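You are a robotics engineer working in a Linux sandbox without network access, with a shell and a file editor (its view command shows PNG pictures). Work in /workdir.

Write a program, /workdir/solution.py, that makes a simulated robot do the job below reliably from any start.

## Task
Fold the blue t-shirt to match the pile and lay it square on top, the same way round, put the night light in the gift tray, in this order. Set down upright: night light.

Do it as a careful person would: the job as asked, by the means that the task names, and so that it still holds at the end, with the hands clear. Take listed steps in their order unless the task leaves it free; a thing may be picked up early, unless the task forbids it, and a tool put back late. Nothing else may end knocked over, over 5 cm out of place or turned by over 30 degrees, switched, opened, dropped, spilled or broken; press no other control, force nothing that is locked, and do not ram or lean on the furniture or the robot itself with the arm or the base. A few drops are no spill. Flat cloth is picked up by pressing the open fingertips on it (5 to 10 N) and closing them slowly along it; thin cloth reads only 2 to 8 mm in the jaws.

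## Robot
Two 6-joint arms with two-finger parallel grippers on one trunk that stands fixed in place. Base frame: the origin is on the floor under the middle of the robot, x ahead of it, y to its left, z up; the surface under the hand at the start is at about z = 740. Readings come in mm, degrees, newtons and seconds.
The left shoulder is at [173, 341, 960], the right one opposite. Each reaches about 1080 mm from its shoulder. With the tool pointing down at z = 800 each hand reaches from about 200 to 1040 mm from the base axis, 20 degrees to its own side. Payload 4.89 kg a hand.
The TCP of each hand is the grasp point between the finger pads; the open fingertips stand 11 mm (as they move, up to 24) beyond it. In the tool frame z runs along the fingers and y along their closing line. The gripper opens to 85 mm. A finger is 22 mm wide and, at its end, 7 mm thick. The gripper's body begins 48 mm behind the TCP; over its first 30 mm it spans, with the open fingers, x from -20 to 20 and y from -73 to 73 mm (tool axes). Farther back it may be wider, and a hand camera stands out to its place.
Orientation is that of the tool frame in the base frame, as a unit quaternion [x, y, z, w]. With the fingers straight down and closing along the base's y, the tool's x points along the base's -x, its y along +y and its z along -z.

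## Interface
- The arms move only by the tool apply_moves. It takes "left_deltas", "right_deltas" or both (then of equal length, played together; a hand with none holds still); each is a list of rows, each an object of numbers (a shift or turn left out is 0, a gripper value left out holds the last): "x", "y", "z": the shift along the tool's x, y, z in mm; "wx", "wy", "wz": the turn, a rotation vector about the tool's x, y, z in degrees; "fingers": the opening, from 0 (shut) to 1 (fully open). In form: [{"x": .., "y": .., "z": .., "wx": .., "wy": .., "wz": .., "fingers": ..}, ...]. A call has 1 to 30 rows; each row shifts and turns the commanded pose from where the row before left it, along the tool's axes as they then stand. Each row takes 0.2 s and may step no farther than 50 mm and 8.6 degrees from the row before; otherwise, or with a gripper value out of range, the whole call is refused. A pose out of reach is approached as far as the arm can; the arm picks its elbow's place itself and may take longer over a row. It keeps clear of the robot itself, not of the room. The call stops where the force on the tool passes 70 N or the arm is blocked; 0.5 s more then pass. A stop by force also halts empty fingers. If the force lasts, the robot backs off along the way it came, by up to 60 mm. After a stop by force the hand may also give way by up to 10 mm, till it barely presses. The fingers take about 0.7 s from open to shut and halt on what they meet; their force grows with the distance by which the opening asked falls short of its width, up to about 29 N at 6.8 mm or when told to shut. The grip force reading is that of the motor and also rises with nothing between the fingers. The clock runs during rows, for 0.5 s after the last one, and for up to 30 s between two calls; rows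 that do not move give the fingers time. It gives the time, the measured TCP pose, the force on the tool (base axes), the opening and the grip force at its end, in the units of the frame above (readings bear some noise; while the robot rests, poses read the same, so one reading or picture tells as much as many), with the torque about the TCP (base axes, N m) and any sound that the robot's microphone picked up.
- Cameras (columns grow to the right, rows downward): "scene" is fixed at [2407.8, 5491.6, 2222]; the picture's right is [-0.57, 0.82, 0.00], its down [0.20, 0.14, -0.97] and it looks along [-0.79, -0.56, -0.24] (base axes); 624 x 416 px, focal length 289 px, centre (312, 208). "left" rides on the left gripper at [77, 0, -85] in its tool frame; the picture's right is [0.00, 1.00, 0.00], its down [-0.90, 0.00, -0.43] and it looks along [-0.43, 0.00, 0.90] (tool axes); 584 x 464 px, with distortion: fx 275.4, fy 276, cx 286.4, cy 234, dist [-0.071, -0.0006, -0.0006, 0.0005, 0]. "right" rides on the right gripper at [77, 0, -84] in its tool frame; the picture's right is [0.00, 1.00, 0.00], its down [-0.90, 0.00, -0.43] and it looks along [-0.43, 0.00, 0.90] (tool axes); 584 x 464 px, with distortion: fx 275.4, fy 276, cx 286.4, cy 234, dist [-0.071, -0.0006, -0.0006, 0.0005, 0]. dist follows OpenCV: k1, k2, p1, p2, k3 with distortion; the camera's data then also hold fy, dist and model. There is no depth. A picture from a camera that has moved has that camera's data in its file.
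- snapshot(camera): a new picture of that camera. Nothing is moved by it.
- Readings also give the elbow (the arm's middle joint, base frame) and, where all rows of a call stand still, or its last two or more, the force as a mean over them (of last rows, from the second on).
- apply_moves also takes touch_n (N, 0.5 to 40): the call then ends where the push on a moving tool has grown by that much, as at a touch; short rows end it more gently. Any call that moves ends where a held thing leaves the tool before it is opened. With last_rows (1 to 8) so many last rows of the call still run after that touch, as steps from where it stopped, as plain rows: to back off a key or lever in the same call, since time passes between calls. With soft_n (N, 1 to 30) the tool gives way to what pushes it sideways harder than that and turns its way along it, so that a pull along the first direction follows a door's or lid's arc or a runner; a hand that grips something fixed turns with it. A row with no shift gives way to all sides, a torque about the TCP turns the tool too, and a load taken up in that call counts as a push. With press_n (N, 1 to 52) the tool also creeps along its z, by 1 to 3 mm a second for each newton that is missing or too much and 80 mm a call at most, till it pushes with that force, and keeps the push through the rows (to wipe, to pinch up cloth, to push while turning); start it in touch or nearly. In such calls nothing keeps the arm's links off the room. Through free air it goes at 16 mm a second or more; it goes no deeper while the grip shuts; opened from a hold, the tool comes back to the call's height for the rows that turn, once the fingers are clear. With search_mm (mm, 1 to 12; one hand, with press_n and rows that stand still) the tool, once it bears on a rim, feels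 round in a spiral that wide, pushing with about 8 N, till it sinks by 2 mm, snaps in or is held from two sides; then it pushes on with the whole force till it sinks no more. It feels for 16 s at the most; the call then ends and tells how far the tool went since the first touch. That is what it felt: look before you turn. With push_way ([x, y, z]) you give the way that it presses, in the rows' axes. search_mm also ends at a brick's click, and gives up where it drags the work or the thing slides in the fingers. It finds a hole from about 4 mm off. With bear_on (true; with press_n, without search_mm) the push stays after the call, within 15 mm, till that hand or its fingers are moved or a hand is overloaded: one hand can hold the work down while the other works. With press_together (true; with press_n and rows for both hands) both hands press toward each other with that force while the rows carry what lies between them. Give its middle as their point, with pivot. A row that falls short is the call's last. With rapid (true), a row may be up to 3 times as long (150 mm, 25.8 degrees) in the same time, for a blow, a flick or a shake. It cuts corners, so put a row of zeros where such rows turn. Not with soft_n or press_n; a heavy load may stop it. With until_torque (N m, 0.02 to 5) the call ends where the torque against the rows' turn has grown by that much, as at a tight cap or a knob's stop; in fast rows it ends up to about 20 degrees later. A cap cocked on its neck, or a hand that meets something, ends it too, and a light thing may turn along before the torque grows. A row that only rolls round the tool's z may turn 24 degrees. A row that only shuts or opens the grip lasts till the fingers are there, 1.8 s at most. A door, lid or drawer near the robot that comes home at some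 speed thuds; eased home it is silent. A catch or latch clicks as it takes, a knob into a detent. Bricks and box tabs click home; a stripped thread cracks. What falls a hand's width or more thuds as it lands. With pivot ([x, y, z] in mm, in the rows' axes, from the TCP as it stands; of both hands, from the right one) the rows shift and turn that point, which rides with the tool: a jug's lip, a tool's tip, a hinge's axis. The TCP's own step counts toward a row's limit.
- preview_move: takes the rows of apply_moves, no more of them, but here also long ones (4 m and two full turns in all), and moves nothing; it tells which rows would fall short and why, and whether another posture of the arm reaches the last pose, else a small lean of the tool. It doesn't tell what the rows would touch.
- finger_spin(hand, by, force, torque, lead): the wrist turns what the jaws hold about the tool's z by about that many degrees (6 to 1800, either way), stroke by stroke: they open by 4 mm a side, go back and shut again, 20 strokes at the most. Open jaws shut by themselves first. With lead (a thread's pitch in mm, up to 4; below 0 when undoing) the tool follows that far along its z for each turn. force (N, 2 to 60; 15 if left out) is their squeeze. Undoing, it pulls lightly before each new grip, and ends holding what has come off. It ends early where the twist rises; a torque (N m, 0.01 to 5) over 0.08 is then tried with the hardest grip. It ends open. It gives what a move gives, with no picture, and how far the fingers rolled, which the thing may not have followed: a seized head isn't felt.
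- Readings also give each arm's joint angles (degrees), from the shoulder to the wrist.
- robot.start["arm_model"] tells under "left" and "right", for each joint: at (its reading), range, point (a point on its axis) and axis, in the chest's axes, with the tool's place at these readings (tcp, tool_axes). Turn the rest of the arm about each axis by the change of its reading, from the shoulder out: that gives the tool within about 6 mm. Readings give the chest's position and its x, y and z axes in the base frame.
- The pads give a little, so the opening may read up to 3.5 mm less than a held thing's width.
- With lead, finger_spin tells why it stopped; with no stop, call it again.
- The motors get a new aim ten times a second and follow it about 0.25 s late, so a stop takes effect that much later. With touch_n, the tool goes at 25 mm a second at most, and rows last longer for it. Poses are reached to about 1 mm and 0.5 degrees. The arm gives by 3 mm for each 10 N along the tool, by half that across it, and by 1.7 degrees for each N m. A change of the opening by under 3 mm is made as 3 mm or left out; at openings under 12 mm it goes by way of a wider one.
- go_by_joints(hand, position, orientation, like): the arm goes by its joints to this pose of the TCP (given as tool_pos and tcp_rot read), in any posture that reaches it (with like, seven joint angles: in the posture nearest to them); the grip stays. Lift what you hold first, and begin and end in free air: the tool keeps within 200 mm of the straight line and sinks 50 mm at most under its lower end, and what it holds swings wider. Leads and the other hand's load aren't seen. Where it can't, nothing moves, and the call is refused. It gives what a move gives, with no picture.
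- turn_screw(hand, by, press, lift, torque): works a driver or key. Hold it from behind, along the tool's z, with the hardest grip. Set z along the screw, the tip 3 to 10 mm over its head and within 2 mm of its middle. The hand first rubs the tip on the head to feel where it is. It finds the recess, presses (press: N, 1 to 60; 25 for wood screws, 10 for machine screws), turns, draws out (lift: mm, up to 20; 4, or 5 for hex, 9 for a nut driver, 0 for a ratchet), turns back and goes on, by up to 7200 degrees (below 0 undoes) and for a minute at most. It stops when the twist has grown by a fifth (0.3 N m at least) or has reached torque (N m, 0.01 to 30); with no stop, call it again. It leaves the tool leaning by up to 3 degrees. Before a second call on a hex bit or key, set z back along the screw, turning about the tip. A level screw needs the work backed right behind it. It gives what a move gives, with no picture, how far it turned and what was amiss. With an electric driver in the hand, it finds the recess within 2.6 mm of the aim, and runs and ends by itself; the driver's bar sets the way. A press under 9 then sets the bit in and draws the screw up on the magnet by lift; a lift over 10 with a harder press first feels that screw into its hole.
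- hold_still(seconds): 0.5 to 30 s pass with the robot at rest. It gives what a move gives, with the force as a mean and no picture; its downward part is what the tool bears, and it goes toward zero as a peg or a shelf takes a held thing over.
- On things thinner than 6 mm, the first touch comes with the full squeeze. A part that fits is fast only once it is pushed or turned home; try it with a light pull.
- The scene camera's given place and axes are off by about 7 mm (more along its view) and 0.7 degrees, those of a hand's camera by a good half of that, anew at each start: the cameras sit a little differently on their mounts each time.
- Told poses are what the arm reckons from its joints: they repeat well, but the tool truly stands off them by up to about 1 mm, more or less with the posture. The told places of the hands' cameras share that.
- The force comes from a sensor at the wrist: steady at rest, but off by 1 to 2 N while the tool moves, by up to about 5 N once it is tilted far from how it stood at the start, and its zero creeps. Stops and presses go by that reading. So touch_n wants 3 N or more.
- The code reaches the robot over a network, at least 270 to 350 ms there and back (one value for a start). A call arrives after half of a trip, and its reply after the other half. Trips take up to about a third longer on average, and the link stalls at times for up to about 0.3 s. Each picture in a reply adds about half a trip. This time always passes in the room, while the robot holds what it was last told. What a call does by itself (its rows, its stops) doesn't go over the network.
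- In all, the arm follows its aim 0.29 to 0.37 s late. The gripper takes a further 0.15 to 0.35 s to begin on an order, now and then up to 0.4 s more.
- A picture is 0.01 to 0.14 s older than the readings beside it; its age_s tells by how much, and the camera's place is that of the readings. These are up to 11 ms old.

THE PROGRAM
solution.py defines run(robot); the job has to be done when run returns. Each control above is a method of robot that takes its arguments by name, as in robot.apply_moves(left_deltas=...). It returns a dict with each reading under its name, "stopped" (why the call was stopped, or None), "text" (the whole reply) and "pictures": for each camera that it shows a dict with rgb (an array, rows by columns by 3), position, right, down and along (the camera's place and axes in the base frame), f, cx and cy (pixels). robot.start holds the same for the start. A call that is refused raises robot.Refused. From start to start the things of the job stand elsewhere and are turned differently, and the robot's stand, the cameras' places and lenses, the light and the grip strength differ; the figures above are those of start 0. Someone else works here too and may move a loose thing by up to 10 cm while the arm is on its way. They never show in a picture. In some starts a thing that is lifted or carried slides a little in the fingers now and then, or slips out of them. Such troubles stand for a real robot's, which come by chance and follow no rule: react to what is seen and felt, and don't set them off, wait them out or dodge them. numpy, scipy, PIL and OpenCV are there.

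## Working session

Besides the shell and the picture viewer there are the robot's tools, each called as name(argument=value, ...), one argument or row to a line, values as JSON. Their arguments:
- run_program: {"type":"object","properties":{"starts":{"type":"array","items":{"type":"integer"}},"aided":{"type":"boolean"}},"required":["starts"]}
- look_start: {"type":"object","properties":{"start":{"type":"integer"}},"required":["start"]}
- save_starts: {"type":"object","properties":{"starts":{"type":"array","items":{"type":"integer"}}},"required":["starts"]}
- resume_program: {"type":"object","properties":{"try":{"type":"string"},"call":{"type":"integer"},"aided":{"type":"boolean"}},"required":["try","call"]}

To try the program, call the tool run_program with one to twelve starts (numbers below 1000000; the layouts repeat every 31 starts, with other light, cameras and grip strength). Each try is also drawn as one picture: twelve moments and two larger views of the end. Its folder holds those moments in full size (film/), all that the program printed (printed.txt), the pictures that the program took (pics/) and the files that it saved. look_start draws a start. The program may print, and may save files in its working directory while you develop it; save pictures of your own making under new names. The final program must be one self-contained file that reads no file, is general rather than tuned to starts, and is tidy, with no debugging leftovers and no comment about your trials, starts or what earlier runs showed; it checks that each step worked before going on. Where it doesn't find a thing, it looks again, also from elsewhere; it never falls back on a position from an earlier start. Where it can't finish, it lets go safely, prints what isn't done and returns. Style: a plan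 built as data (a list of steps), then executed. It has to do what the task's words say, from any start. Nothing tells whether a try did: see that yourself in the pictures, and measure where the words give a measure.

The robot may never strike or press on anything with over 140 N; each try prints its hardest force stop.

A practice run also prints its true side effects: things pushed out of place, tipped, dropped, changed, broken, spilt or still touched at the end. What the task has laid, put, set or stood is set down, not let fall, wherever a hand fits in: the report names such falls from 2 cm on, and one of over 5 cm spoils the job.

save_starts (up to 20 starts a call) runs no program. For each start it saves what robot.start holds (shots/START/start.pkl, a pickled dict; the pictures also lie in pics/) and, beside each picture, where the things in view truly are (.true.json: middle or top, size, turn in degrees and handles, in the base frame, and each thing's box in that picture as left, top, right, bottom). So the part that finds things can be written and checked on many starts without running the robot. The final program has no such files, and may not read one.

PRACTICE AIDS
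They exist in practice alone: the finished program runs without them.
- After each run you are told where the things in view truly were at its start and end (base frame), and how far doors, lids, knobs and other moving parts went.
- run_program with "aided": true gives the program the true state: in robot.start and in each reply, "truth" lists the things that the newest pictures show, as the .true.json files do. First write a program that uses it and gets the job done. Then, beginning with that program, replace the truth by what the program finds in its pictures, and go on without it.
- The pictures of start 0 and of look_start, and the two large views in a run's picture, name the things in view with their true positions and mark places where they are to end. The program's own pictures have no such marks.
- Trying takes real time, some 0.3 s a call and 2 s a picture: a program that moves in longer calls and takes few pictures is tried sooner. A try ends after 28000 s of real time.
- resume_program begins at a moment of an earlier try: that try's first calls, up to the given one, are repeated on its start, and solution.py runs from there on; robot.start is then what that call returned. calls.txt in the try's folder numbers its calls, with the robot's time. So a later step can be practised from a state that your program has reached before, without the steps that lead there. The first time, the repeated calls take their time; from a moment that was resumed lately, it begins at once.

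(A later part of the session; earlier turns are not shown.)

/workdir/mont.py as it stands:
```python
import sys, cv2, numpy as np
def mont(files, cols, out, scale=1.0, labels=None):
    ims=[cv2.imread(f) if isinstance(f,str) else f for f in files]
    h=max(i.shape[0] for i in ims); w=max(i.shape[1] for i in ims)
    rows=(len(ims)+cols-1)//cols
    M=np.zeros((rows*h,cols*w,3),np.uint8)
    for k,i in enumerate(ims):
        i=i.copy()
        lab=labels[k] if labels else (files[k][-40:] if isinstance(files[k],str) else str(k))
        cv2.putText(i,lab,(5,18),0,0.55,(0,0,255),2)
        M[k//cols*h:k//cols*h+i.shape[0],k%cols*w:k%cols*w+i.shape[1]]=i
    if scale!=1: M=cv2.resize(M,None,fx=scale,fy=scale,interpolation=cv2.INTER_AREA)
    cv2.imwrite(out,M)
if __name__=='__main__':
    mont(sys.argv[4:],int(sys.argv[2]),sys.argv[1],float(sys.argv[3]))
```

View /workdir/tmp/m1.png

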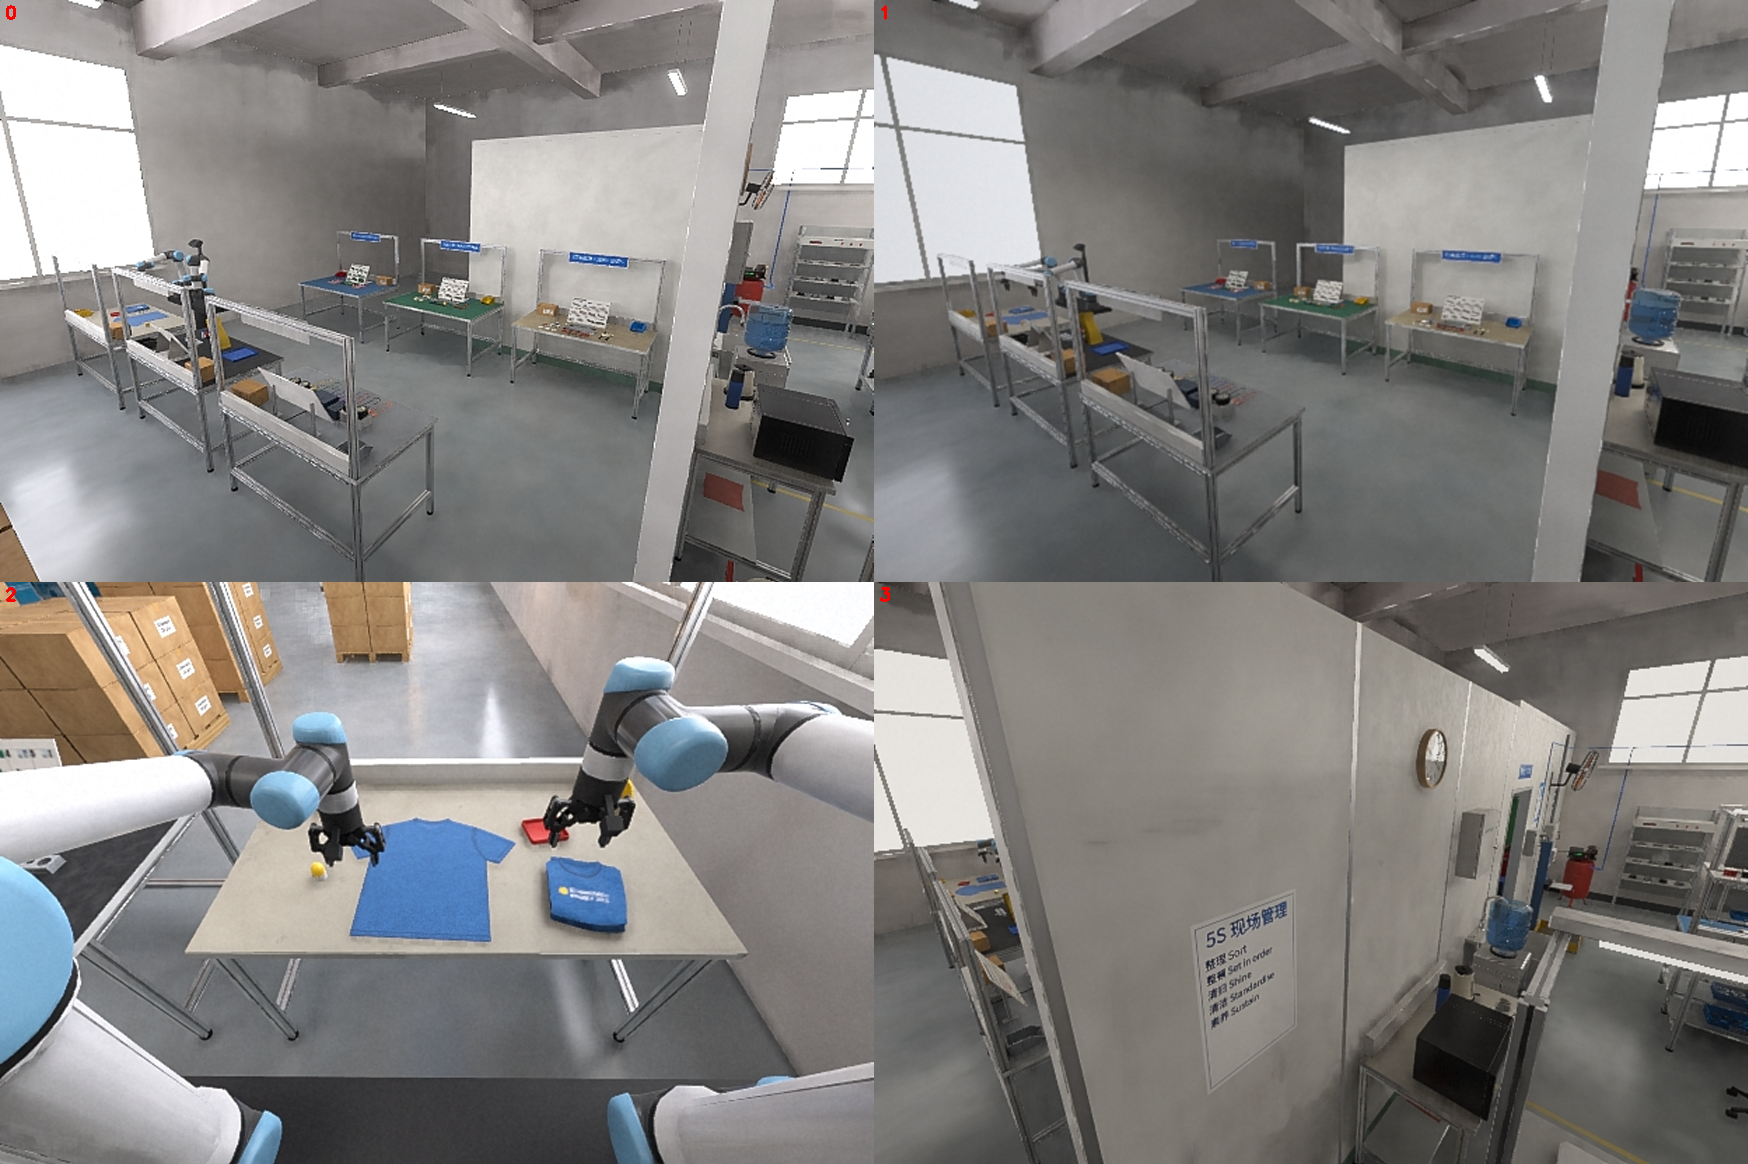

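View /workdir/runs/002_start2/pics/000_right.png

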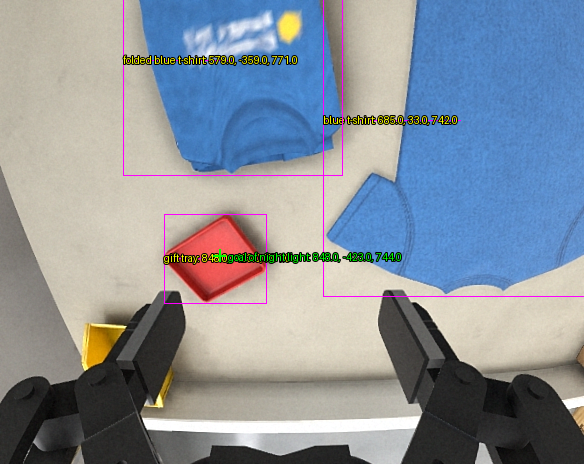

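```bash
cd /workdir; cat > lib.py <<'E'
import time
import numpy as np, cv2
from scipy.spatial.transform import Rotation as Rot, Slerp

DOWN = Rot.from_quat([0, 1, 0, 0])
HANDS = ("left", "right")
def A(*a): return np.array(a, float)
def unit(v): v=np.asarray(v,float); return v/np.linalg.norm(v)
def tool(yaw=0.0, lean=0.0, toward=0.0):
    """fingers down, turned by yaw, tips leaning by lean toward heading"""
    t=np.radians(toward)
    return Rot.from_rotvec(np.radians(lean)*A(np.sin(t),-np.cos(t),0))*Rot.from_euler('z',yaw,degrees=True)*DOWN

class Bot:
    def __init__(s, robot):
        s.r=robot; s.last=robot.start; s.n=0; s.t0=time.time(); s.truth=robot.start.get('truth')
    def take(s, rep):
        s.last={**s.last, **rep}
        return rep
    def pos(s,h): return np.array(s.last[h+'_tool_pos'],float)
    def rot(s,h): return Rot.from_quat(s.last[h+'_tcp_rot'])
    def force(s,h): return np.array(s.last[h+'_ft_force'],float)
    def width(s,h): return s.last[h+'_grip_width']
    def log(s,tag):
        print('%-14s t=%.1f real=%.0f'%(tag,s.last['time_s'],time.time()-s.t0), s.last.get('stopped') or '', *['| %s %s F%s w%.1f g%.1f'%(h[0].upper(),s.pos(h),s.force(h),s.width(h),s.last[h+'_grip_force']) for h in HANDS],flush=True)
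    def path(s, step=45.0, turn=8.0, tag='path', opts={}, **ways):
        """ways: hand -> list of (pos, rot, fingers); equal lengths"""
        n=len(next(iter(ways.values())))
        cur={h:(s.pos(h),s.rot(h)) for h in ways}
        rows={h:[] for h in ways}
        for k in range(n):
            m=1
            tgt={}
            for h,w in ways.items():
                p,r,f=(list(w[k])+[None,None])[:3]
                p=cur[h][0] if p is None else np.asarray(p,float); r=cur[h][1] if r is None else r
                tgt[h]=(p,r,f)
                m=max(m,int(np.ceil(np.linalg.norm(p-cur[h][0])/step)),int(np.ceil(np.degrees((cur[h][1].inv()*r).magnitude())/turn)))
            for h in ways:
                p0,r0=cur[h]; p1,r1,f=tgt[h]
                dr=(r0.inv()*r1).as_rotvec()/m; dp=(p1-p0)/m
                for i in range(m):
                    ri=r0*Rot.from_rotvec(dr*i)
                    row=dict(zip(('x','y','z','wx','wy','wz'),map(float,[*ri.inv().apply(dp),*np.degrees(dr)])))
                    if f is not None: row['fingers']=float(f)
                    rows[h].append(row)
                cur[h]=(p1,r1)
        N=len(next(iter(rows.values())))
        for i in range(0,N,30):
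            rep=s.take(s.r.apply_moves(**{h+'_deltas':rows[h][i:i+30] for h in rows},**opts))
            if rep['stopped']: break
        s.log(tag)
        return rep
    def rows(s, tag='rows', **kw):
        rep=s.take(s.r.apply_moves(**kw)); s.log(tag); return rep
    def snap(s,cam):
        rep=s.take(s.r.snapshot(camera=cam))
        for t in rep.get('truth') or []:
            if t['name']=='blue t-shirt': print('   truth',{k:v for k,v in t.items() if k not in('name','box')})
        return rep['pictures'][cam]

def truth(b,name):
    T=b.last['truth']
    if isinstance(T,dict): T=T['things']
    return [t for t in T if t['name']==name][0]
E
cat > e1.py <<'E'
def run(robot):
    b=Bot(robot)
    print(robot.start['truth'])
    sh=truth(b,'blue t-shirt')
    c=np.array(sh['own_corners'])
    rep=b.path(left=[(A(560,200,1200),tool(),1)],right=[(A(560,-250,1200),tool(),1)],tag='survey')
    print(rep['text'], rep['pictures'].keys())
    b.snap('left'); b.snap('right')
    pl=c[1]+A(25,-25,0); pr=c[0]+A(25,25,0)
    pl[2]=pr[2]=775
    b.path(left=[(pl,tool(),0.4)],right=[(pr,tool(),0.4)],tag='above')
    rep=b.rows(left_deltas=[{'z':5}]*8,touch_n=4,tag='touchL'); print(rep['text'])
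    rep=b.rows(right_deltas=[{'z':5}]*8,touch_n=4,tag='touchR')
    rows=[{'fingers':float(f)} for f in np.linspace(0.4,0,8)]+[{}]*3
    rep=b.rows(left_deltas=[{}]*3+rows,right_deltas=[{}]*3+rows,press_n=7,tag='pinch'); print(rep['text'])
    b.snap('left'); b.snap('right')
    b.path(left=[(b.pos('left')+A(30,0,80),)],right=[(b.pos('right')+A(30,0,80),)],step=20,tag='lift')
    b.snap('left'); b.snap('right'); b.snap('scene')
E
cat lib.py e1.py > solution.py
```

```text
(no output)
```

run_program(
  starts=[3],
  aided=true,
)

```text
start 3: the program ran to its end; ended at 24 s after 13 calls; force stops 0; side effects: works tee is still touched; picture: runs/003_start3/film.png
truly, at the start (base frame, mm): blue t-shirt middle [750.0, 48.0, 742.0], its own corners (two of the hem, then the upper outer ends) [[482.0, -121.0, 742.0], [500.0, 243.0, 742.0], [890.0, 316.0, 743.0], [863.0, -232.0, 743.0]], the middle of its top edge [974.0, 37.0, 742.0], 100% lying open; night light middle [707.0, 368.0, 768.0], turned 87.0 degrees; works tray top [910.0, -342.0, 744.0], turned -80.0 degrees; folded blue t-shirt middle [637.0, -393.0, 771.0], turned -101.0 degrees; folded blue t-shirt middle [633.0, -406.0, 750.0], turned -104.0 degrees
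truly, at the end (base frame, mm): blue t-shirt middle [750.0, 50.0, 756.0], its own corners (two of the hem, then the upper outer ends) [[513.0, -109.0, 816.0], [531.0, 228.0, 813.0], [887.0, 315.0, 742.0], [857.0, -230.0, 742.0]], the middle of its top edge [967.0, 37.0, 742.0], 96% lying open; night light middle [707.0, 368.0, 768.0], turned 87.0 degrees; folded blue t-shirt middle [637.0, -393.0, 771.0], turned -101.0 degrees; folded blue t-shirt middle [633.0, -406.0, 750.0], turned -104.0 degrees
1, 0.03]
left_grip_width: 3.5
left_grip_force: 28.9
left_joint angles: [8.2, 25.9, 0.0, 122.9, 149.3, 89.9, 8.2]
left_elbow: [243.0, 386.3, 1341.9]
right_tool_pos: [508.4, -95.6, 766.1]
right_tcp_rot: [-0.002, 1.0, 0.001, 0.003]
right_ft_force: [-0.4, 2.8, 6.8]
right_mean force: [-0.05, 2.56, 6.97]
right_moment: [0.16, 0.02, 0.01]
right_grip_width: 4.8
right_grip_force: 6.3
right_joint angles: [21.9, 29.8, 0.0, 115.2, 145.4, 90.0, 21.7]
right_elbow: [253.0, -335.1, 1328.8]
left joints allow a turn about the tool's z of: [180.0, -160.0]
right joints allow a turn about the tool's z of: [150.0, -190.0]
chest position: [0.1, 0.2, 960.0]
chest axes: [[1.0, 0.0, 0.0002], [0.0, 1.0, 0.0], [-0.0002, 0.0, 1.0]]
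head pan, tilt: [0.7, 47.2]
   truth {'centre': [745.0, 49.0, 742.0], 'corners': [[886.0, 315.0, 742.0], [503.0, 231.0, 742.0], [483.0, -107.0, 742.0], [859.0, -230.0, 742.0]], 'top_z': 755.0, 'own_corners': [[483.0, -107.0, 742.0], [503.0, 231.0, 742.0], [886.0, 315.0, 742.0], [859.0, -230.0, 742.0]], 'lies_open': 1.0, 'neck': [968.0, 38.0, 742.0]}
   truth {'centre': [745.0, 49.0, 742.0], 'corners': [[886.0, 315.0, 742.0], [503.0, 231.0, 742.0], [483.0, -107.0, 742.0], [859.0, -230.0, 742.0]], 'top_z': 755.0, 'own_corners': [[483.0, -107.0, 742.0], [503.0, 231.0, 742.0], [886.0, 315.0, 742.0], [859.0, -230.0, 742.0]], 'lies_open': 1.0, 'neck': [968.0, 38.0, 742.0]}
lift           t=22.7 real=107  | L [556.6 216.  843.4] F[ 0.  -1.7  0. ] w3.5 g28.3 | R [537.9 -95.9 843.5] F[-0.3  1.5  0.2] w4.5 g5.7
   truth {'centre': [750.0, 50.0, 756.0], 'corners': [[887.0, 315.0, 742.0], [531.0, 228.0, 813.0], [513.0, -109.0, 816.0], [857.0, -230.0, 742.0]], 'top_z': 833.0, 'own_corners': [[513.0, -109.0, 816.0], [531.0, 228.0, 813.0], [887.0, 315.0, 742.0], [857.0, -230.0, 742.0]], 'lies_open': 0.96, 'neck': [967.0, 37.0, 742.0]}
   truth {'centre': [750.0, 50.0, 756.0], 'corners': [[887.0, 315.0, 742.0], [531.0, 228.0, 813.0], [513.0, -109.0, 816.0], [857.0, -230.0, 742.0]], 'top_z': 833.0, 'own_corners': [[513.0, -109.0, 816.0], [531.0, 228.0, 813.0], [887.0, 315.0, 742.0], [857.0, -230.0, 742.0]], 'lies_open': 0.96, 'neck': [967.0, 37.0, 742.0]}
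   truth {'centre': [750.0, 50.0, 756.0], 'corners': [[887.0, 315.0, 742.0], [531.0, 228.0, 813.0], [513.0, -109.0, 816.0], [857.0, -230.0, 742.0]], 'top_z': 833.0, 'own_corners': [[513.0, -109.0, 816.0], [531.0, 228.0, 813.0], [887.0, 315.0, 742.0], [857.0, -230.0, 742.0]], 'lies_open': 0.96, 'neck': [967.0, 37.0, 742.0]}
```

```bash
cd /workdir; ls runs/003_start3 runs/003_start3/*/; cut -c1-250 runs/003_start3/printed.txt | grep -v truth | head -80; cat runs/003_start3/calls.txt | cut -c1-200; python3 mont.py tmp/m1.png 3 1 runs/003_start3/pics/0[0-9][1-9]*.png runs/003_start3/pics/0[1-9]0*.png
```

```text
runs/003_start3:
calls.txt
film
film.png
pics
printed.txt
solution.py

runs/003_start3/film/:
00_0s.png
01_0s.png
02_6s.png
03_6s.png
04_6s.png
05_20s.png
06_20s.png
07_24s.png
08_24s.png
09_24s.png
10_24s.png
11_24s.png

runs/003_start3/pics/:
000_left.json
000_left.png
000_right.json
000_right.png
000_scene.json
000_scene.png
002_left.json
002_left.png
003_right.json
003_right.png
010_left.json
010_left.png
011_right.json
011_right.png
013_left.json
013_left.png
014_right.json
014_right.png
015_scene.json
015_scene.png
[{'name': 'blue t-shirt', 'centre': [750.0, 48.0, 742.0], 'corners': [[890.0, 316.0, 743.0], [500.0, 243.0, 742.0], [482.0, -121.0, 742.0], [863.0, -232.0, 743.0]], 'top_z': 747.0, 'own_corners': [[482.0, -121.0, 742.0], [500.0, 243.0, 742.0], [890.0
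survey         t=1.9 real=1  | L [ 559.2  200.2 1199.6] F[ 0.3 -0.1  0. ] w85.1 g0.1 | R [ 559.9 -249.9 1199.9] F[0.5 0.6 0.6] w85.1 g0.1
time_s: 1.9
left_tool_pos: [559.2, 200.2, 1199.6]
left_tcp_rot: [0.0, 1.0, 0.0, 0.0]
left_ft_force: [0.3, -0.1, 0.0]
left_moment: [-0.01, 0.05, 0.0]
left_grip_width: 85.1
left_grip_force: 0.1
left_joint angles: [9.5, 5.5, 0.0, 75.9, 81.4, 90.0, 9.5]
left_elbow: [99.2, 405.7, 1382.9]
right_tool_pos: [559.9, -249.9, 1199.9]
right_tcp_rot: [-0.001, 1.0, 0.001, 0.0]
right_ft_force: [0.5, 0.6, 0.6]
right_moment: [-0.09, 0.06, -0.02]
right_grip_width: 85.1
right_grip_force: 0.1
right_joint angles: [4.0, 3.0, 0.0, 78.5, 81.6, 89.9, 4.0]
right_elbow: [81.8, -411.1, 1383.9]
left joints allow a turn about the tool's z of: [180.0, -160.0]
right joints allow a turn about the tool's z of: [170.0, -180.0]
chest position: [0.4, 0.2, 960.0]
chest axes: [[1.0, 0.0, -0.0001], [0.0, 1.0, 0.0], [0.0001, 0.0, 1.0]]
head pan, tilt: [0.7, 47.2] dict_keys([])
above          t=6.2 real=5  | L [525.9 217.5 775.6] F[ 0.3 -0.1  0.3] w33.9 g0.1 | R [508.  -96.4 775.3] F[0.  0.5 0.3] w33.9 g0.2
touchL         t=7.9 real=10 stopped in row 4 (left hand): the force on the tool changed by as much as was asked; the commanded pose now lies on the row's line, as far along as the tool got | L [526.  217.2 765.4] F[0.2 0.4 2.3] w33.9 g0.3 | R [507.9
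time_s: 7.9
left_tool_pos: [526.0, 217.2, 765.4]
left_tcp_rot: [0.0, 1.0, -0.001, 0.001]
left_ft_force: [0.2, 0.4, 2.3]
left_moment: [-0.07, 0.05, 0.01]
left_grip_width: 33.9
left_grip_force: 0.3
left_joint angles: [8.2, 25.9, 0.0, 122.7, 148.7, 89.9, 8.1]
left_elbow: [243.2, 386.9, 1341.9]
right_tool_pos: [507.9, -96.5, 775.3]
right_tcp_rot: [0.0, 1.0, 0.0, 0.001]
right_ft_force: [0.3, 0.8, 1.0]
right_moment: [-0.11, 0.04, 0.0]
right_grip_width: 33.9
right_grip_force: 0.2
right_joint angles: [21.8, 28.6, 0.0, 115.1, 143.9, 90.0, 21.8]
right_elbow: [246.2, -338.0, 1333.0]
left joints allow a turn about the tool's z of: [180.0, -160.0]
chest position: [0.3, 0.2, 960.0]
chest axes: [[1.0, 0.0, 0.0], [0.0, 1.0, 0.0], [0.0, 0.0, 1.0]]
head pan, tilt: [0.7, 47.2]
stopped in row 4 (left hand): the force on the tool changed by as much as was asked; the commanded pose now lies on the row's line, as far along as the tool got
touchR         t=9.6 real=18 stopped in row 4 (right hand): the force on the tool changed by as much as was asked; the commanded pose now lies on the row's line, as far along as the tool got | L [525.8 217.2 765.8] F[ 0.8 -0.1  1. ] w33.9 g0.2 | R [5
pinch          t=19.6 real=83  | L [526.2 216.7 766.3] F[ 1.5 -2.3  7. ] w3.5 g28.9 | R [508.4 -95.6 766.1] F[-0.4  2.8  6.8] w4.8 g6.3
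time_s: 19.6
left_tool_pos: [526.2, 216.7, 766.3]
left_tcp_rot: [0.001, 1.0, -0.002, 0.004]
left_ft_force: [1.5, -2.3, 7.0]
left_mean force: [0.72, -2.09, 6.95]
left_moment: [-0.1, 0.01, 0.03]
left_grip_width: 3.5
left_grip_force: 28.9
left_joint angles: [8.2, 25.9, 0.0, 122.9, 149.3, 89.9, 8.2]
left_elbow: [243.0, 386.3, 1341.9]
right_tool_pos: [508.4, -95.6, 766.1]
right_tcp_rot: [-0.002, 1.0, 0.001, 0.003]
right_ft_force: [-0.4, 2.8, 6.8]
right_mean force: [-0.05, 2.56, 6.97]
right_moment: [0.16, 0.02, 0.01]
right_grip_width: 4.8
right_grip_force: 6.3
right_joint angles: [21.9, 29.8, 0.0, 115.2, 145.4, 90.0, 21.7]
right_elbow: [253.0, -335.1, 1328.8]
left joints allow a turn about the tool's z of: [180.0, -160.0]
right joints allow a turn about the tool's z of: [150.0, -190.0]
chest position: [0.1, 0.2, 960.0]
chest axes: [[1.0, 0.0, 0.0002], [0.0, 1.0, 0.0], [-0.0002, 0.0, 1.0]]
head pan, tilt: [0.7, 47.2]
lift           t=22.7 real=107  | L [556.6 216.  843.4] F[ 0.  -1.7  0. ] w3.5 g28.3 | R [537.9 -95.9 843.5] F[-0.3  1.5  0.2] w4.5 g5.7
1 1.9 s apply_moves
2 2.2 s snapshot
3 2.8 s snapshot
4 6.2 s apply_moves
5 7.9 s apply_moves
6 9.6 s apply_moves
7 19.6 s apply_moves
8 20.0 s snapshot
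9 20.5 s snapshot
10 22.7 s apply_moves
11 23.0 s snapshot
12 23.5 s snapshot
13 24.0 s snapshot
```

View /workdir/runs/003_start3/film.png

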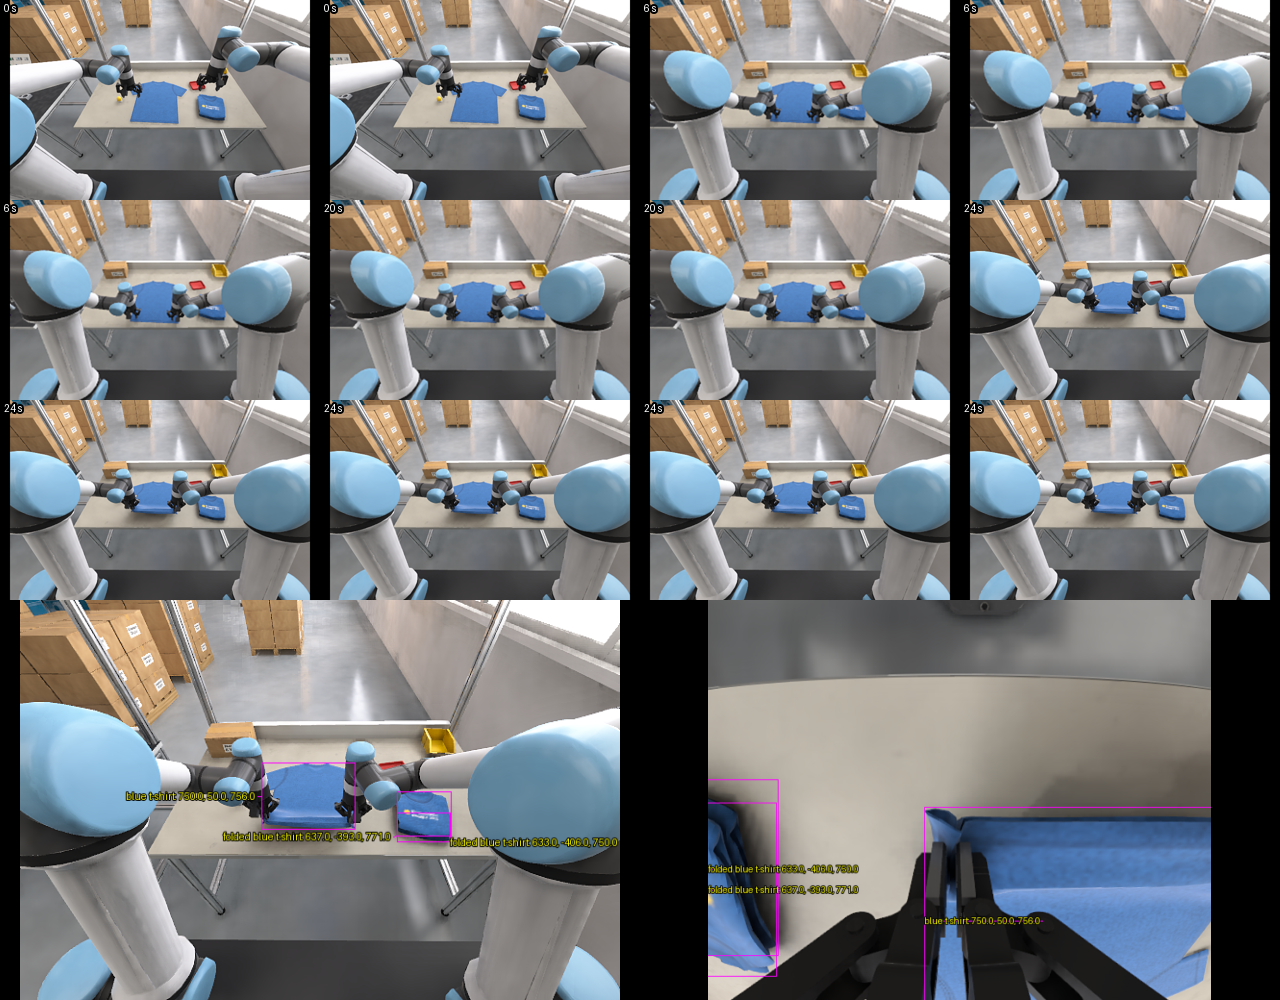

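View /workdir/tmp/m1.png

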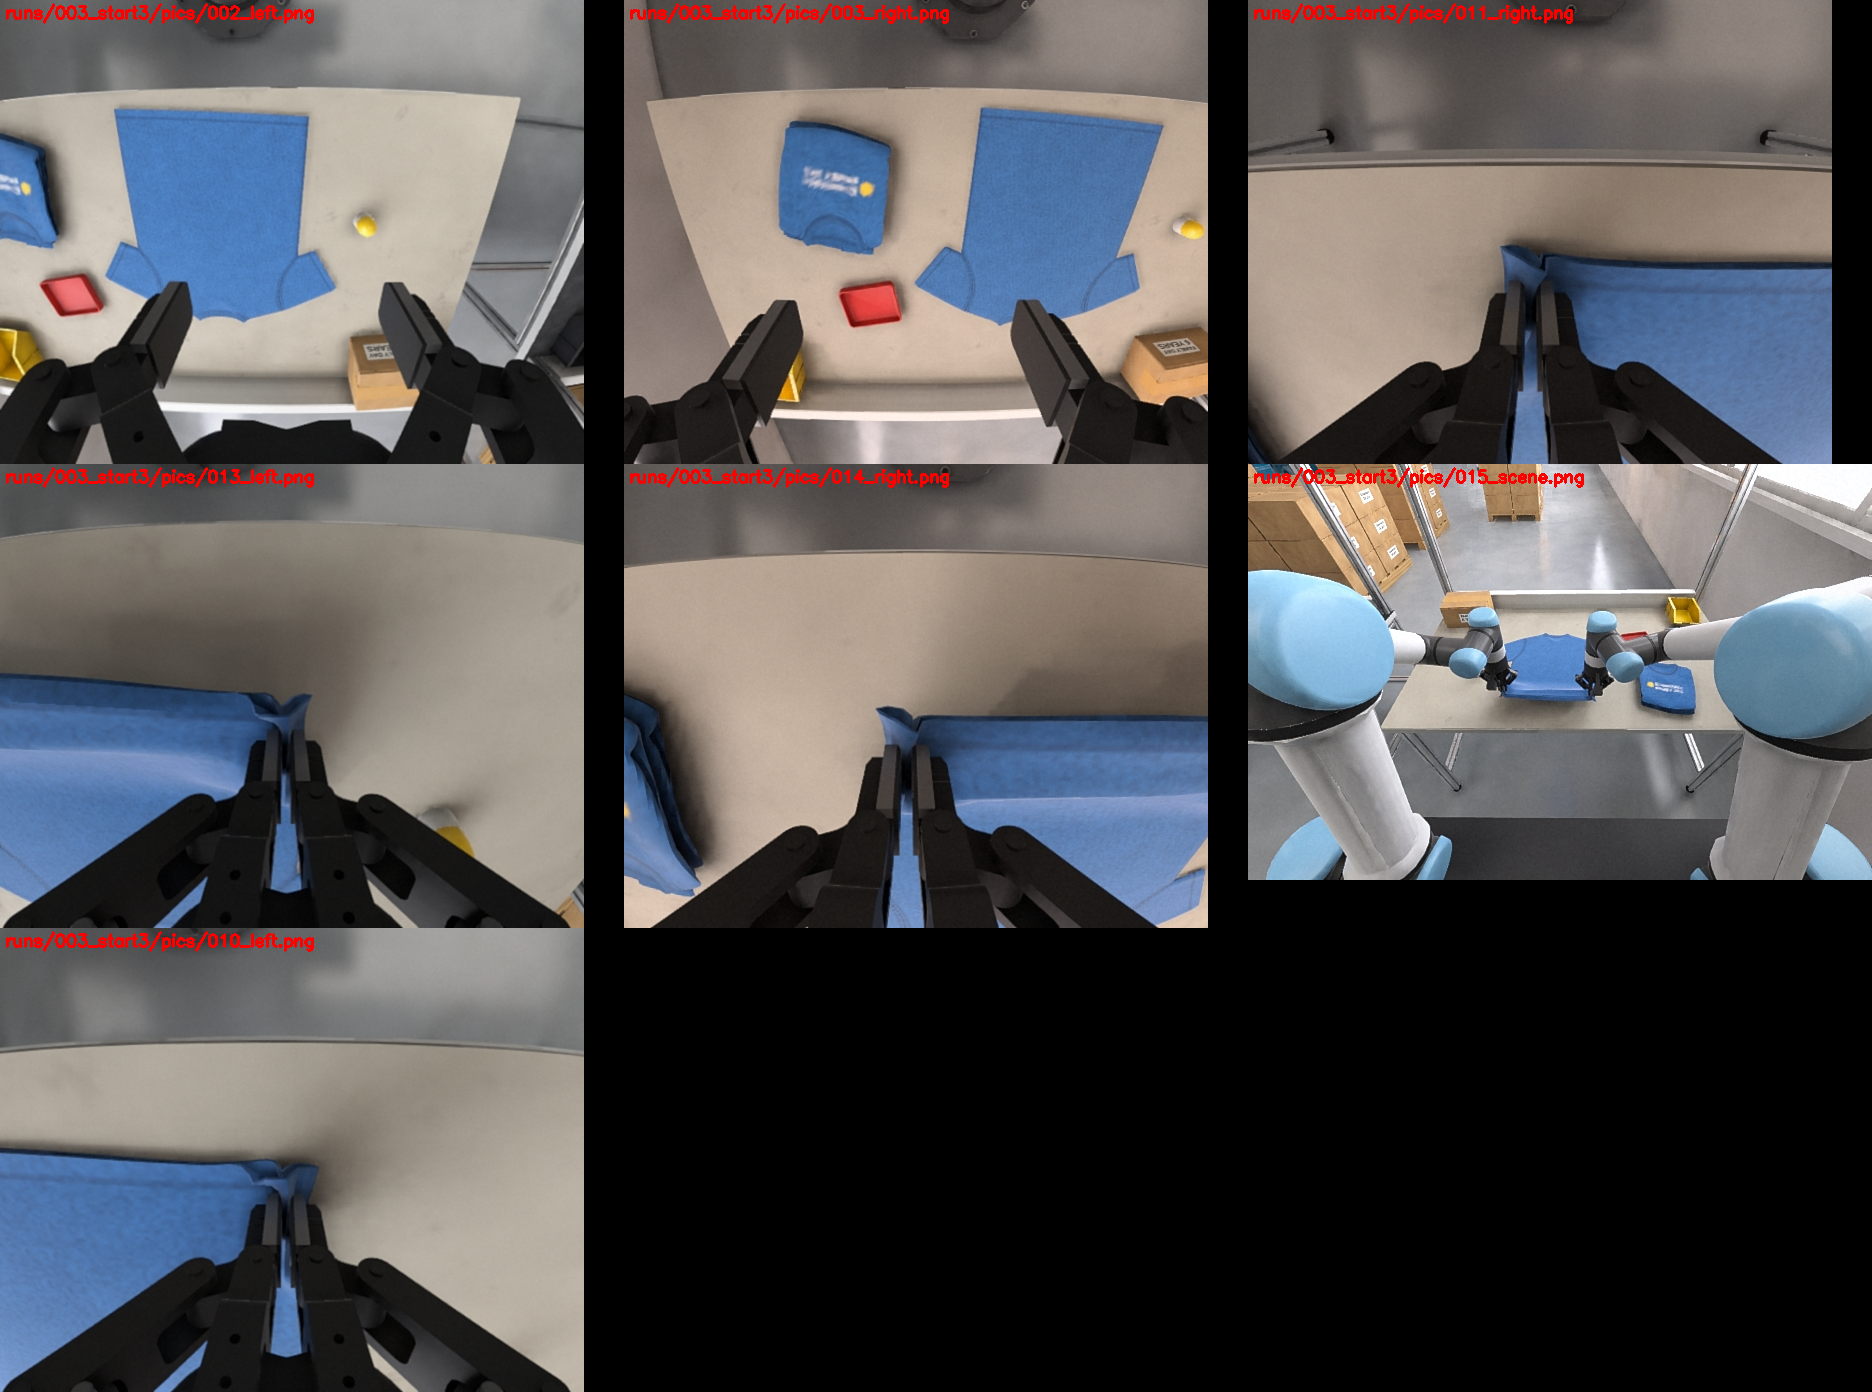

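```bash
cd /workdir; cat > viz.py <<'E'
import json,cv2,numpy as np,sys
from mont import mont
def load(f):
    d=json.load(open(f.replace('.png','.json')))
    for k in('position','right','down','along','dist'):
        if k in d: d[k]=np.array(d[k],float)
    d['rgb']=cv2.imread(f)[:,:,::-1].copy(); return d
def project(p,P):
    Q=np.asarray(P,float)-p['position']
    z=Q@p['along']; x=Q@p['right']/z; y=Q@p['down']/z
    r2=x*x+y*y
    k1,k2,p1,p2,k3=p.get('dist',np.zeros(5))
    g=1+r2*(k1+r2*(k2+r2*k3))
    u=p['cx']+p['f']*(x*g+2*p1*x*y+p2*(r2+2*x*x)); v=p['cy']+p.get('fy',p['f'])*(y*g+p1*(r2+2*y*y)+2*p2*x*y)
    bad=(z<1)|(r2>3)
    return np.where(bad,-1,u),np.where(bad,-1,v)
def ortho(p,x0,x1,y0,y1,z=742,s=1.0,grid=True):
    xs=np.arange(x1,x0,-1/s); ys=np.arange(y1,y0,-1/s)
    X,Y=np.meshgrid(xs,ys,indexing='ij')
    u,v=project(p,np.stack([X,Y,np.full_like(X,z)],-1))
    im=cv2.remap(p['rgb'],u.astype('f4'),v.astype('f4'),cv2.INTER_CUBIC)[:,:,::-1].copy()
    if grid:
        for x in range(int(x0)//50*50,int(x1)+1,50):
            r=int((x1-x)*s); 
            for y in range(int(y0)//50*50,int(y1)+1,50):
                c=int((y1-y)*s); cv2.drawMarker(im,(c,r),(0,0,255) if x%100==0 and y%100==0 else (0,200,255),cv2.MARKER_CROSS,5,1)
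            if x%100==0: cv2.putText(im,str(x),(0,r),0,0.4,(0,0,255),1)
        for y in range(int(y0)//100*100,int(y1)+1,100):
            cv2.putText(im,str(y),(int((y1-y)*s),im.shape[0]-4),0,0.4,(0,0,255),1)
    return im
E
python3 - <<'E'
from viz import *
a=ortho(load('runs/003_start3/pics/002_left.png'),380,1250,-300,700)
b=ortho(load('runs/003_start3/pics/003_right.png'),380,1250,-800,100,z=780)
mont([a,b],2,'tmp/m1.png')
E
```

```text
(no output)
```

View /workdir/tmp/m1.png

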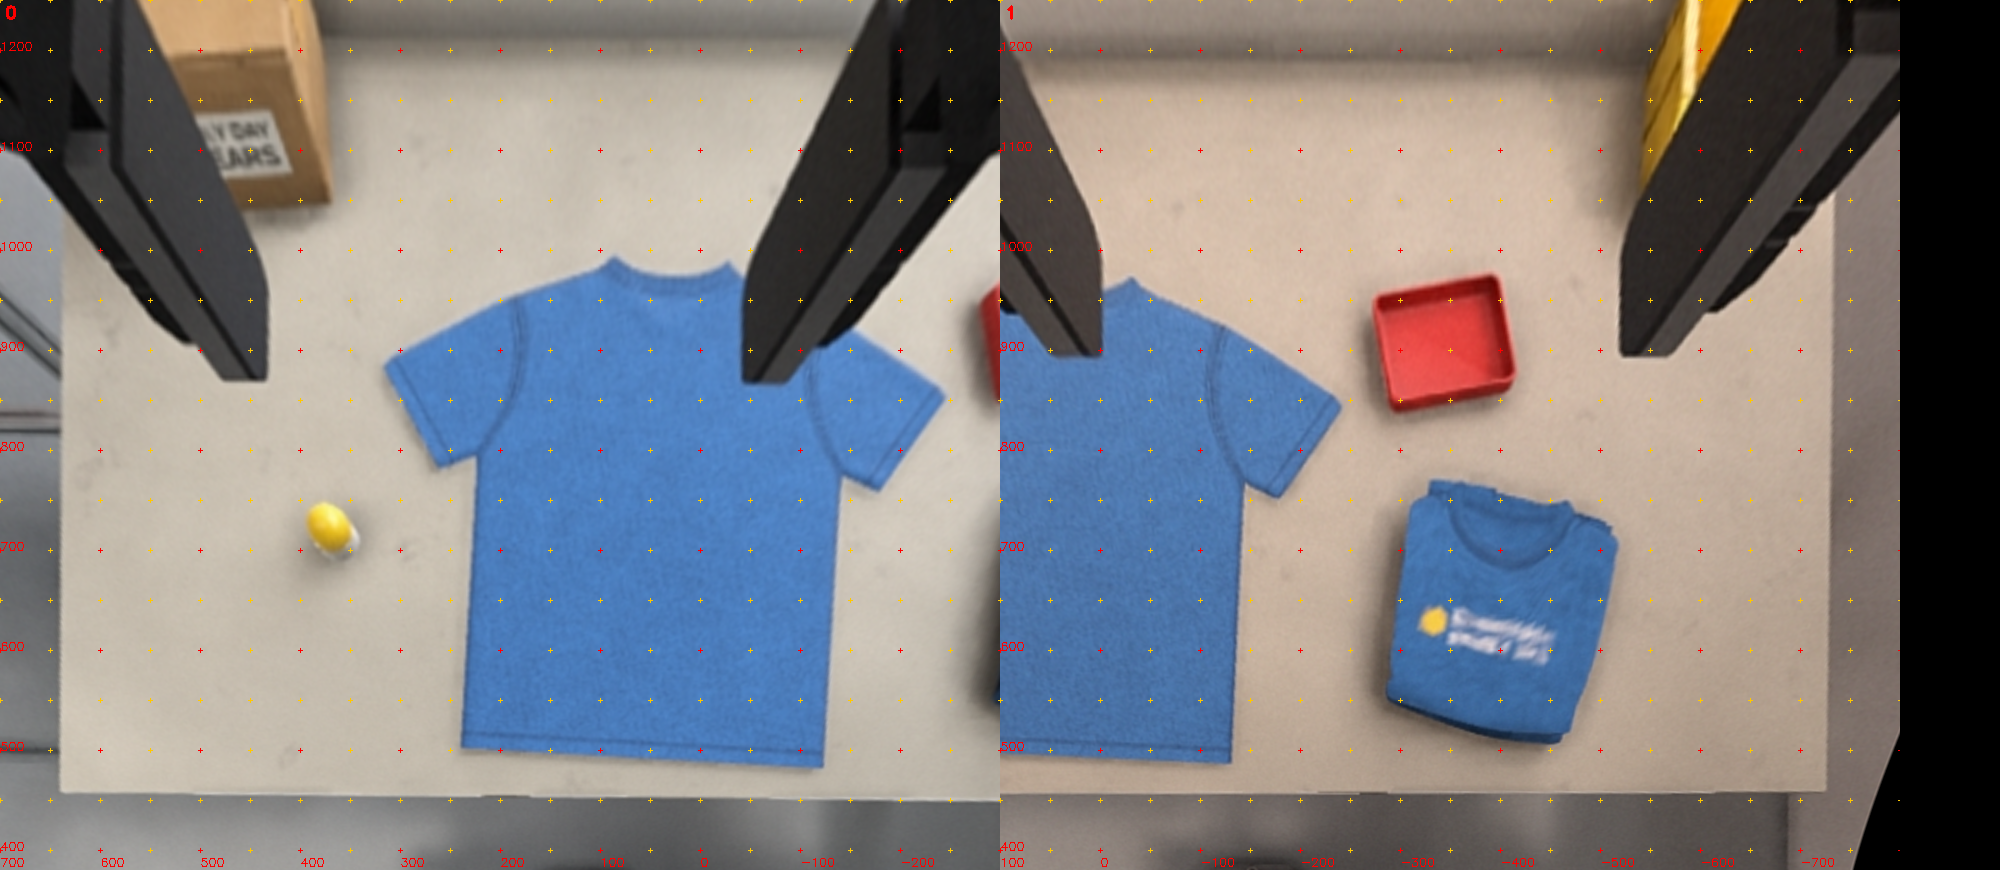

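```bash
cd /workdir; cat >> lib.py <<'E'

TIP=23.0
TABLE=740.0
Z=A(0,0,1)
BASE={'left':A(60,420,960),'right':A(60,-420,960)}
def tcp(tip,r): return np.asarray(tip,float)-r.apply(A(0,0,TIP))
def heading(v): return np.degrees(np.arctan2(v[1],v[0]))
def stretch(h,tip,r):
    """distance from shoulder to first wrist joint (817 max)"""
    z=r.apply(Z); w=np.asarray(tip,float)-z*(TIP+242)-BASE[h]
    rad=np.sqrt(max(w[0]**2+w[1]**2-134**2,1))
    b=np.arctan2(w[1],w[0])+np.arctan2(134,rad)*(1 if h=='left' else -1)
    e=A(np.cos(b),np.sin(b),0)
    a=A(-z[2],z@e); a/=np.linalg.norm(a)
    return np.hypot(rad-100*a[0],w[2]-100*a[1])
def tipof(b,h): return b.pos(h)+b.rot(h).apply(A(0,0,TIP))
def go(b,tag='go',step=45.0,opts={},**ways):
    """ways in fingertip coordinates"""
    return b.path(step=step,tag=tag,opts=opts,**{h:[(tcp(w[0],w[1]),w[1],w[2] if len(w)>2 else None) for w in ws] for h,ws in ways.items()})
def settle(b,hands,want=7.0,f0=None):
    for k in range(3):
        err={h:want-(b.force(h)[2]-f0[h][2]) for h in hands}
        if all(abs(e)<2.2 for e in err.values()): return
        b.path(tag='settle',**{h:[(b.cmd[h]-Z*np.clip(e*0.3,-2,3),b.cmdr[h])] for h,e in err.items()})
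E
cat > e2.py <<'E'
def frame(b):
    sh=truth(b,'blue t-shirt'); c=np.array(sh['own_corners']); o=(c[0]+c[1])/2; o[2]=TABLE
    u=np.array(sh['neck'])-o; u[2]=0; u=unit(u); return o,u,np.cross(Z,u)
def look(b,x=640,y=50):
    b.path(left=[(A(x-80,y+150,1130),tool(),1)],right=[(A(x-80,y-200,1130),tool(),1)],tag='look')
    b.snap('left'); b.snap('right')
def side(b,o,u,v,s,vf=106):
    yaw=heading(u)
    far,near=('left','right') if s>0 else ('right','left')
    G={near:(20,182-24),far:(380,274-36)}
    P=lambda a,c,z: o+u*a+v*s*c+Z*z
    op=0.4
    R=tool(yaw)
    Rf={near:R,far:tool(yaw,15,yaw) if s>0 else R}
    go(b,'over',**{h:[(P(g[0],g[1]+17,120),Rf[h],op),(P(g[0],g[1]+17,10),Rf[h],op)] for h,g in G.items()})
    b.rows('press',**{h+'_deltas':[{}]*6 for h in G},press_n=7)
    b.rows('pinch',**{h+'_deltas':[{'y':-3.0*s,'fingers':f} for f in (0.34,0.28,0.22,0.16)]+[{'y':-3.0*s,'fingers':0}]+[{}]*2 for h in G},press_n=7)
    b.snap(near); b.snap(far)
    ways={h:[] for h in G}
    for a in np.linspace(0,180,13)[1:]:
        for h,g in G.items():
            r=g[1]-vf; t=np.radians(a)
            lean=30*a/180
            Rr=Rot.from_rotvec(u*np.radians(lean)*s)*Rf[h]
            ways[h].append((P(g[0],vf+r*np.cos(t),4+0.8*r*np.sin(t)+10*min(1,a/90)),Rr))
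    print([round(stretch(h,*w[-1])) for h,w in ways.items()])
    go(b,'arc1',step=25,**{h:w[:6] for h,w in ways.items()})
    b.snap(near); b.snap(far)
    go(b,'arc2',step=25,**{h:w[6:] for h,w in ways.items()})
    b.snap(near); b.snap(far)
    b.rows('open',**{h+'_deltas':[{'fingers':0.25}] for h in G})
    go(b,'away',**{h:[(w[-1][0]-v*s*15+Z*20,w[-1][1]),(w[-1][0]-v*s*30+Z*120,Rf[h])] for h,w in ways.items()})
def run(robot):
    b=Bot(robot)
    o,u,v=frame(b)
    side(b,o,u,v,-1)
    look(b)
    side(b,o,u,v,1)
    look(b)
E
cat lib.py e2.py > solution.py
cat > show.py <<'E'
import sys,glob
from viz import *
d=sorted(glob.glob('runs/*'))[-1] if len(sys.argv)<2 or sys.argv[1]=='-' else glob.glob('runs/%s*'%sys.argv[1])[0]
fs=[f for f in sorted(glob.glob(d+'/pics/*.png')) if '/000_' not in f]
if len(sys.argv)>2: fs=eval('fs[%s]'%sys.argv[2])
mont(fs,min(4,len(fs)),'tmp/m1.png',0.8 if len(fs)>3 else 1,labels=[f.split('/')[-1] for f in fs])
print(d,[f.split('/')[-1] for f in fs])
E
```

```text
(no output)
```

run_program(
  starts=[3],
  aided=true,
)

```text
start 3: the program ran to its end; ended at 51 s after 32 calls; force stops 0; side effects: none; picture: runs/004_start3/film.png
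truly, at the start (base frame, mm): blue t-shirt middle [750.0, 48.0, 742.0], its own corners (two of the hem, then the upper outer ends) [[482.0, -121.0, 742.0], [500.0, 243.0, 742.0], [890.0, 316.0, 743.0], [863.0, -232.0, 743.0]], the middle of its top edge [974.0, 37.0, 742.0], 100% lying open; night light middle [707.0, 368.0, 768.0], turned 87.0 degrees; works tray top [910.0, -342.0, 744.0], turned -80.0 degrees; folded blue t-shirt middle [637.0, -393.0, 771.0], turned -101.0 degrees; folded blue t-shirt middle [633.0, -406.0, 750.0], turned -104.0 degrees
truly, at the end (base frame, mm): blue t-shirt middle [746.0, 31.0, 746.0], its own corners (two of the hem, then the upper outer ends) [[491.0, -21.0, 751.0], [491.0, 112.0, 753.0], [864.0, -4.0, 758.0], [880.0, -64.0, 759.0]], the middle of its top edge [968.0, 35.0, 742.0], 64% lying open; night light middle [707.0, 368.0, 768.0], turned 87.0 degrees; works tray top [910.0, -342.0, 744.0], turned -80.0 degrees; folded blue t-shirt middle [637.0, -393.0, 771.0], turned -101.0 degrees
 0.1  0.9 -0.6] w1.3 g37.4
   truth {'centre': [747.0, 48.0, 754.0], 'corners': [[951.0, 177.0, 752.0], [493.0, 184.0, 752.0], [484.0, -64.0, 748.0], [940.0, -98.0, 745.0]], 'top_z': 862.0, 'own_corners': [[491.0, -21.0, 751.0], [495.0, 169.0, 793.0], [880.0, 148.0, 855.0], [880.0, -64.0, 759.0]], 'lies_open': 0.71, 'neck': [968.0, 35.0, 742.0]}
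   truth {'centre': [747.0, 48.0, 754.0], 'corners': [[951.0, 177.0, 752.0], [493.0, 184.0, 752.0], [484.0, -64.0, 748.0], [940.0, -98.0, 745.0]], 'top_z': 862.0, 'own_corners': [[491.0, -21.0, 751.0], [495.0, 169.0, 793.0], [880.0, 148.0, 855.0], [880.0, -64.0, 759.0]], 'lies_open': 0.71, 'neck': [968.0, 35.0, 742.0]}
arc2           t=42.2 real=263  | L [862.3   4.2 774.1] F[ 0.4 -0.6  0.2] w4.0 g6.3 | R [513.5 102.3 773.8] F[-0.8  0.  -0.8] w1.3 g38.2
   truth {'centre': [746.0, 31.0, 746.0], 'corners': [[964.0, 138.0, 751.0], [493.0, 166.0, 750.0], [484.0, -64.0, 748.0], [940.0, -98.0, 745.0]], 'top_z': 781.0, 'own_corners': [[491.0, -21.0, 751.0], [496.0, 118.0, 758.0], [874.0, 16.0, 756.0], [880.0, -64.0, 759.0]], 'lies_open': 0.63, 'neck': [968.0, 35.0, 742.0]}
   truth {'centre': [746.0, 31.0, 746.0], 'corners': [[964.0, 138.0, 751.0], [493.0, 166.0, 750.0], [484.0, -64.0, 748.0], [940.0, -98.0, 745.0]], 'top_z': 781.0, 'own_corners': [[491.0, -21.0, 751.0], [496.0, 119.0, 758.0], [874.0, 16.0, 756.0], [880.0, -64.0, 759.0]], 'lies_open': 0.63, 'neck': [968.0, 35.0, 742.0]}
open           t=44.9 real=278  | L [862.3   4.6 774.1] F[ 0.5 -0.6 -0.9] w20.8 g0.1 | R [513.4 102.3 773.8] F[-1.1  0.1 -0.7] w21.1 g0.1
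away           t=47.1 real=284  | L [862.8 -13.3 896.7] F[ 0.1  0.4 -0.3] w20.8 g0.0 | R [512.3  84.  896.9] F[0.4 0.5 0.3] w21.1 g0.0
look           t=50.1 real=286  | L [ 559.3  200.6 1128.6] F[0.5 0.  0.3] w85.1 g0.1 | R [ 560.2 -148.5 1131.6] F[ 0.1  0.5 -0.1] w85.1 g0.0
   truth {'centre': [746.0, 31.0, 746.0], 'corners': [[964.0, 138.0, 751.0], [494.0, 169.0, 747.0], [484.0, -64.0, 748.0], [940.0, -98.0, 745.0]], 'top_z': 781.0, 'own_corners': [[491.0, -21.0, 751.0], [491.0, 112.0, 753.0], [864.0, -4.0, 758.0], [880.0, -64.0, 759.0]], 'lies_open': 0.64, 'neck': [968.0, 35.0, 742.0]}
   truth {'centre': [746.0, 31.0, 746.0], 'corners': [[964.0, 138.0, 751.0], [494.0, 169.0, 747.0], [484.0, -64.0, 748.0], [940.0, -98.0, 745.0]], 'top_z': 781.0, 'own_corners': [[491.0, -21.0, 751.0], [491.0, 112.0, 753.0], [864.0, -4.0, 758.0], [880.0, -64.0, 759.0]], 'lies_open': 0.64, 'neck': [968.0, 35.0, 742.0]}
```

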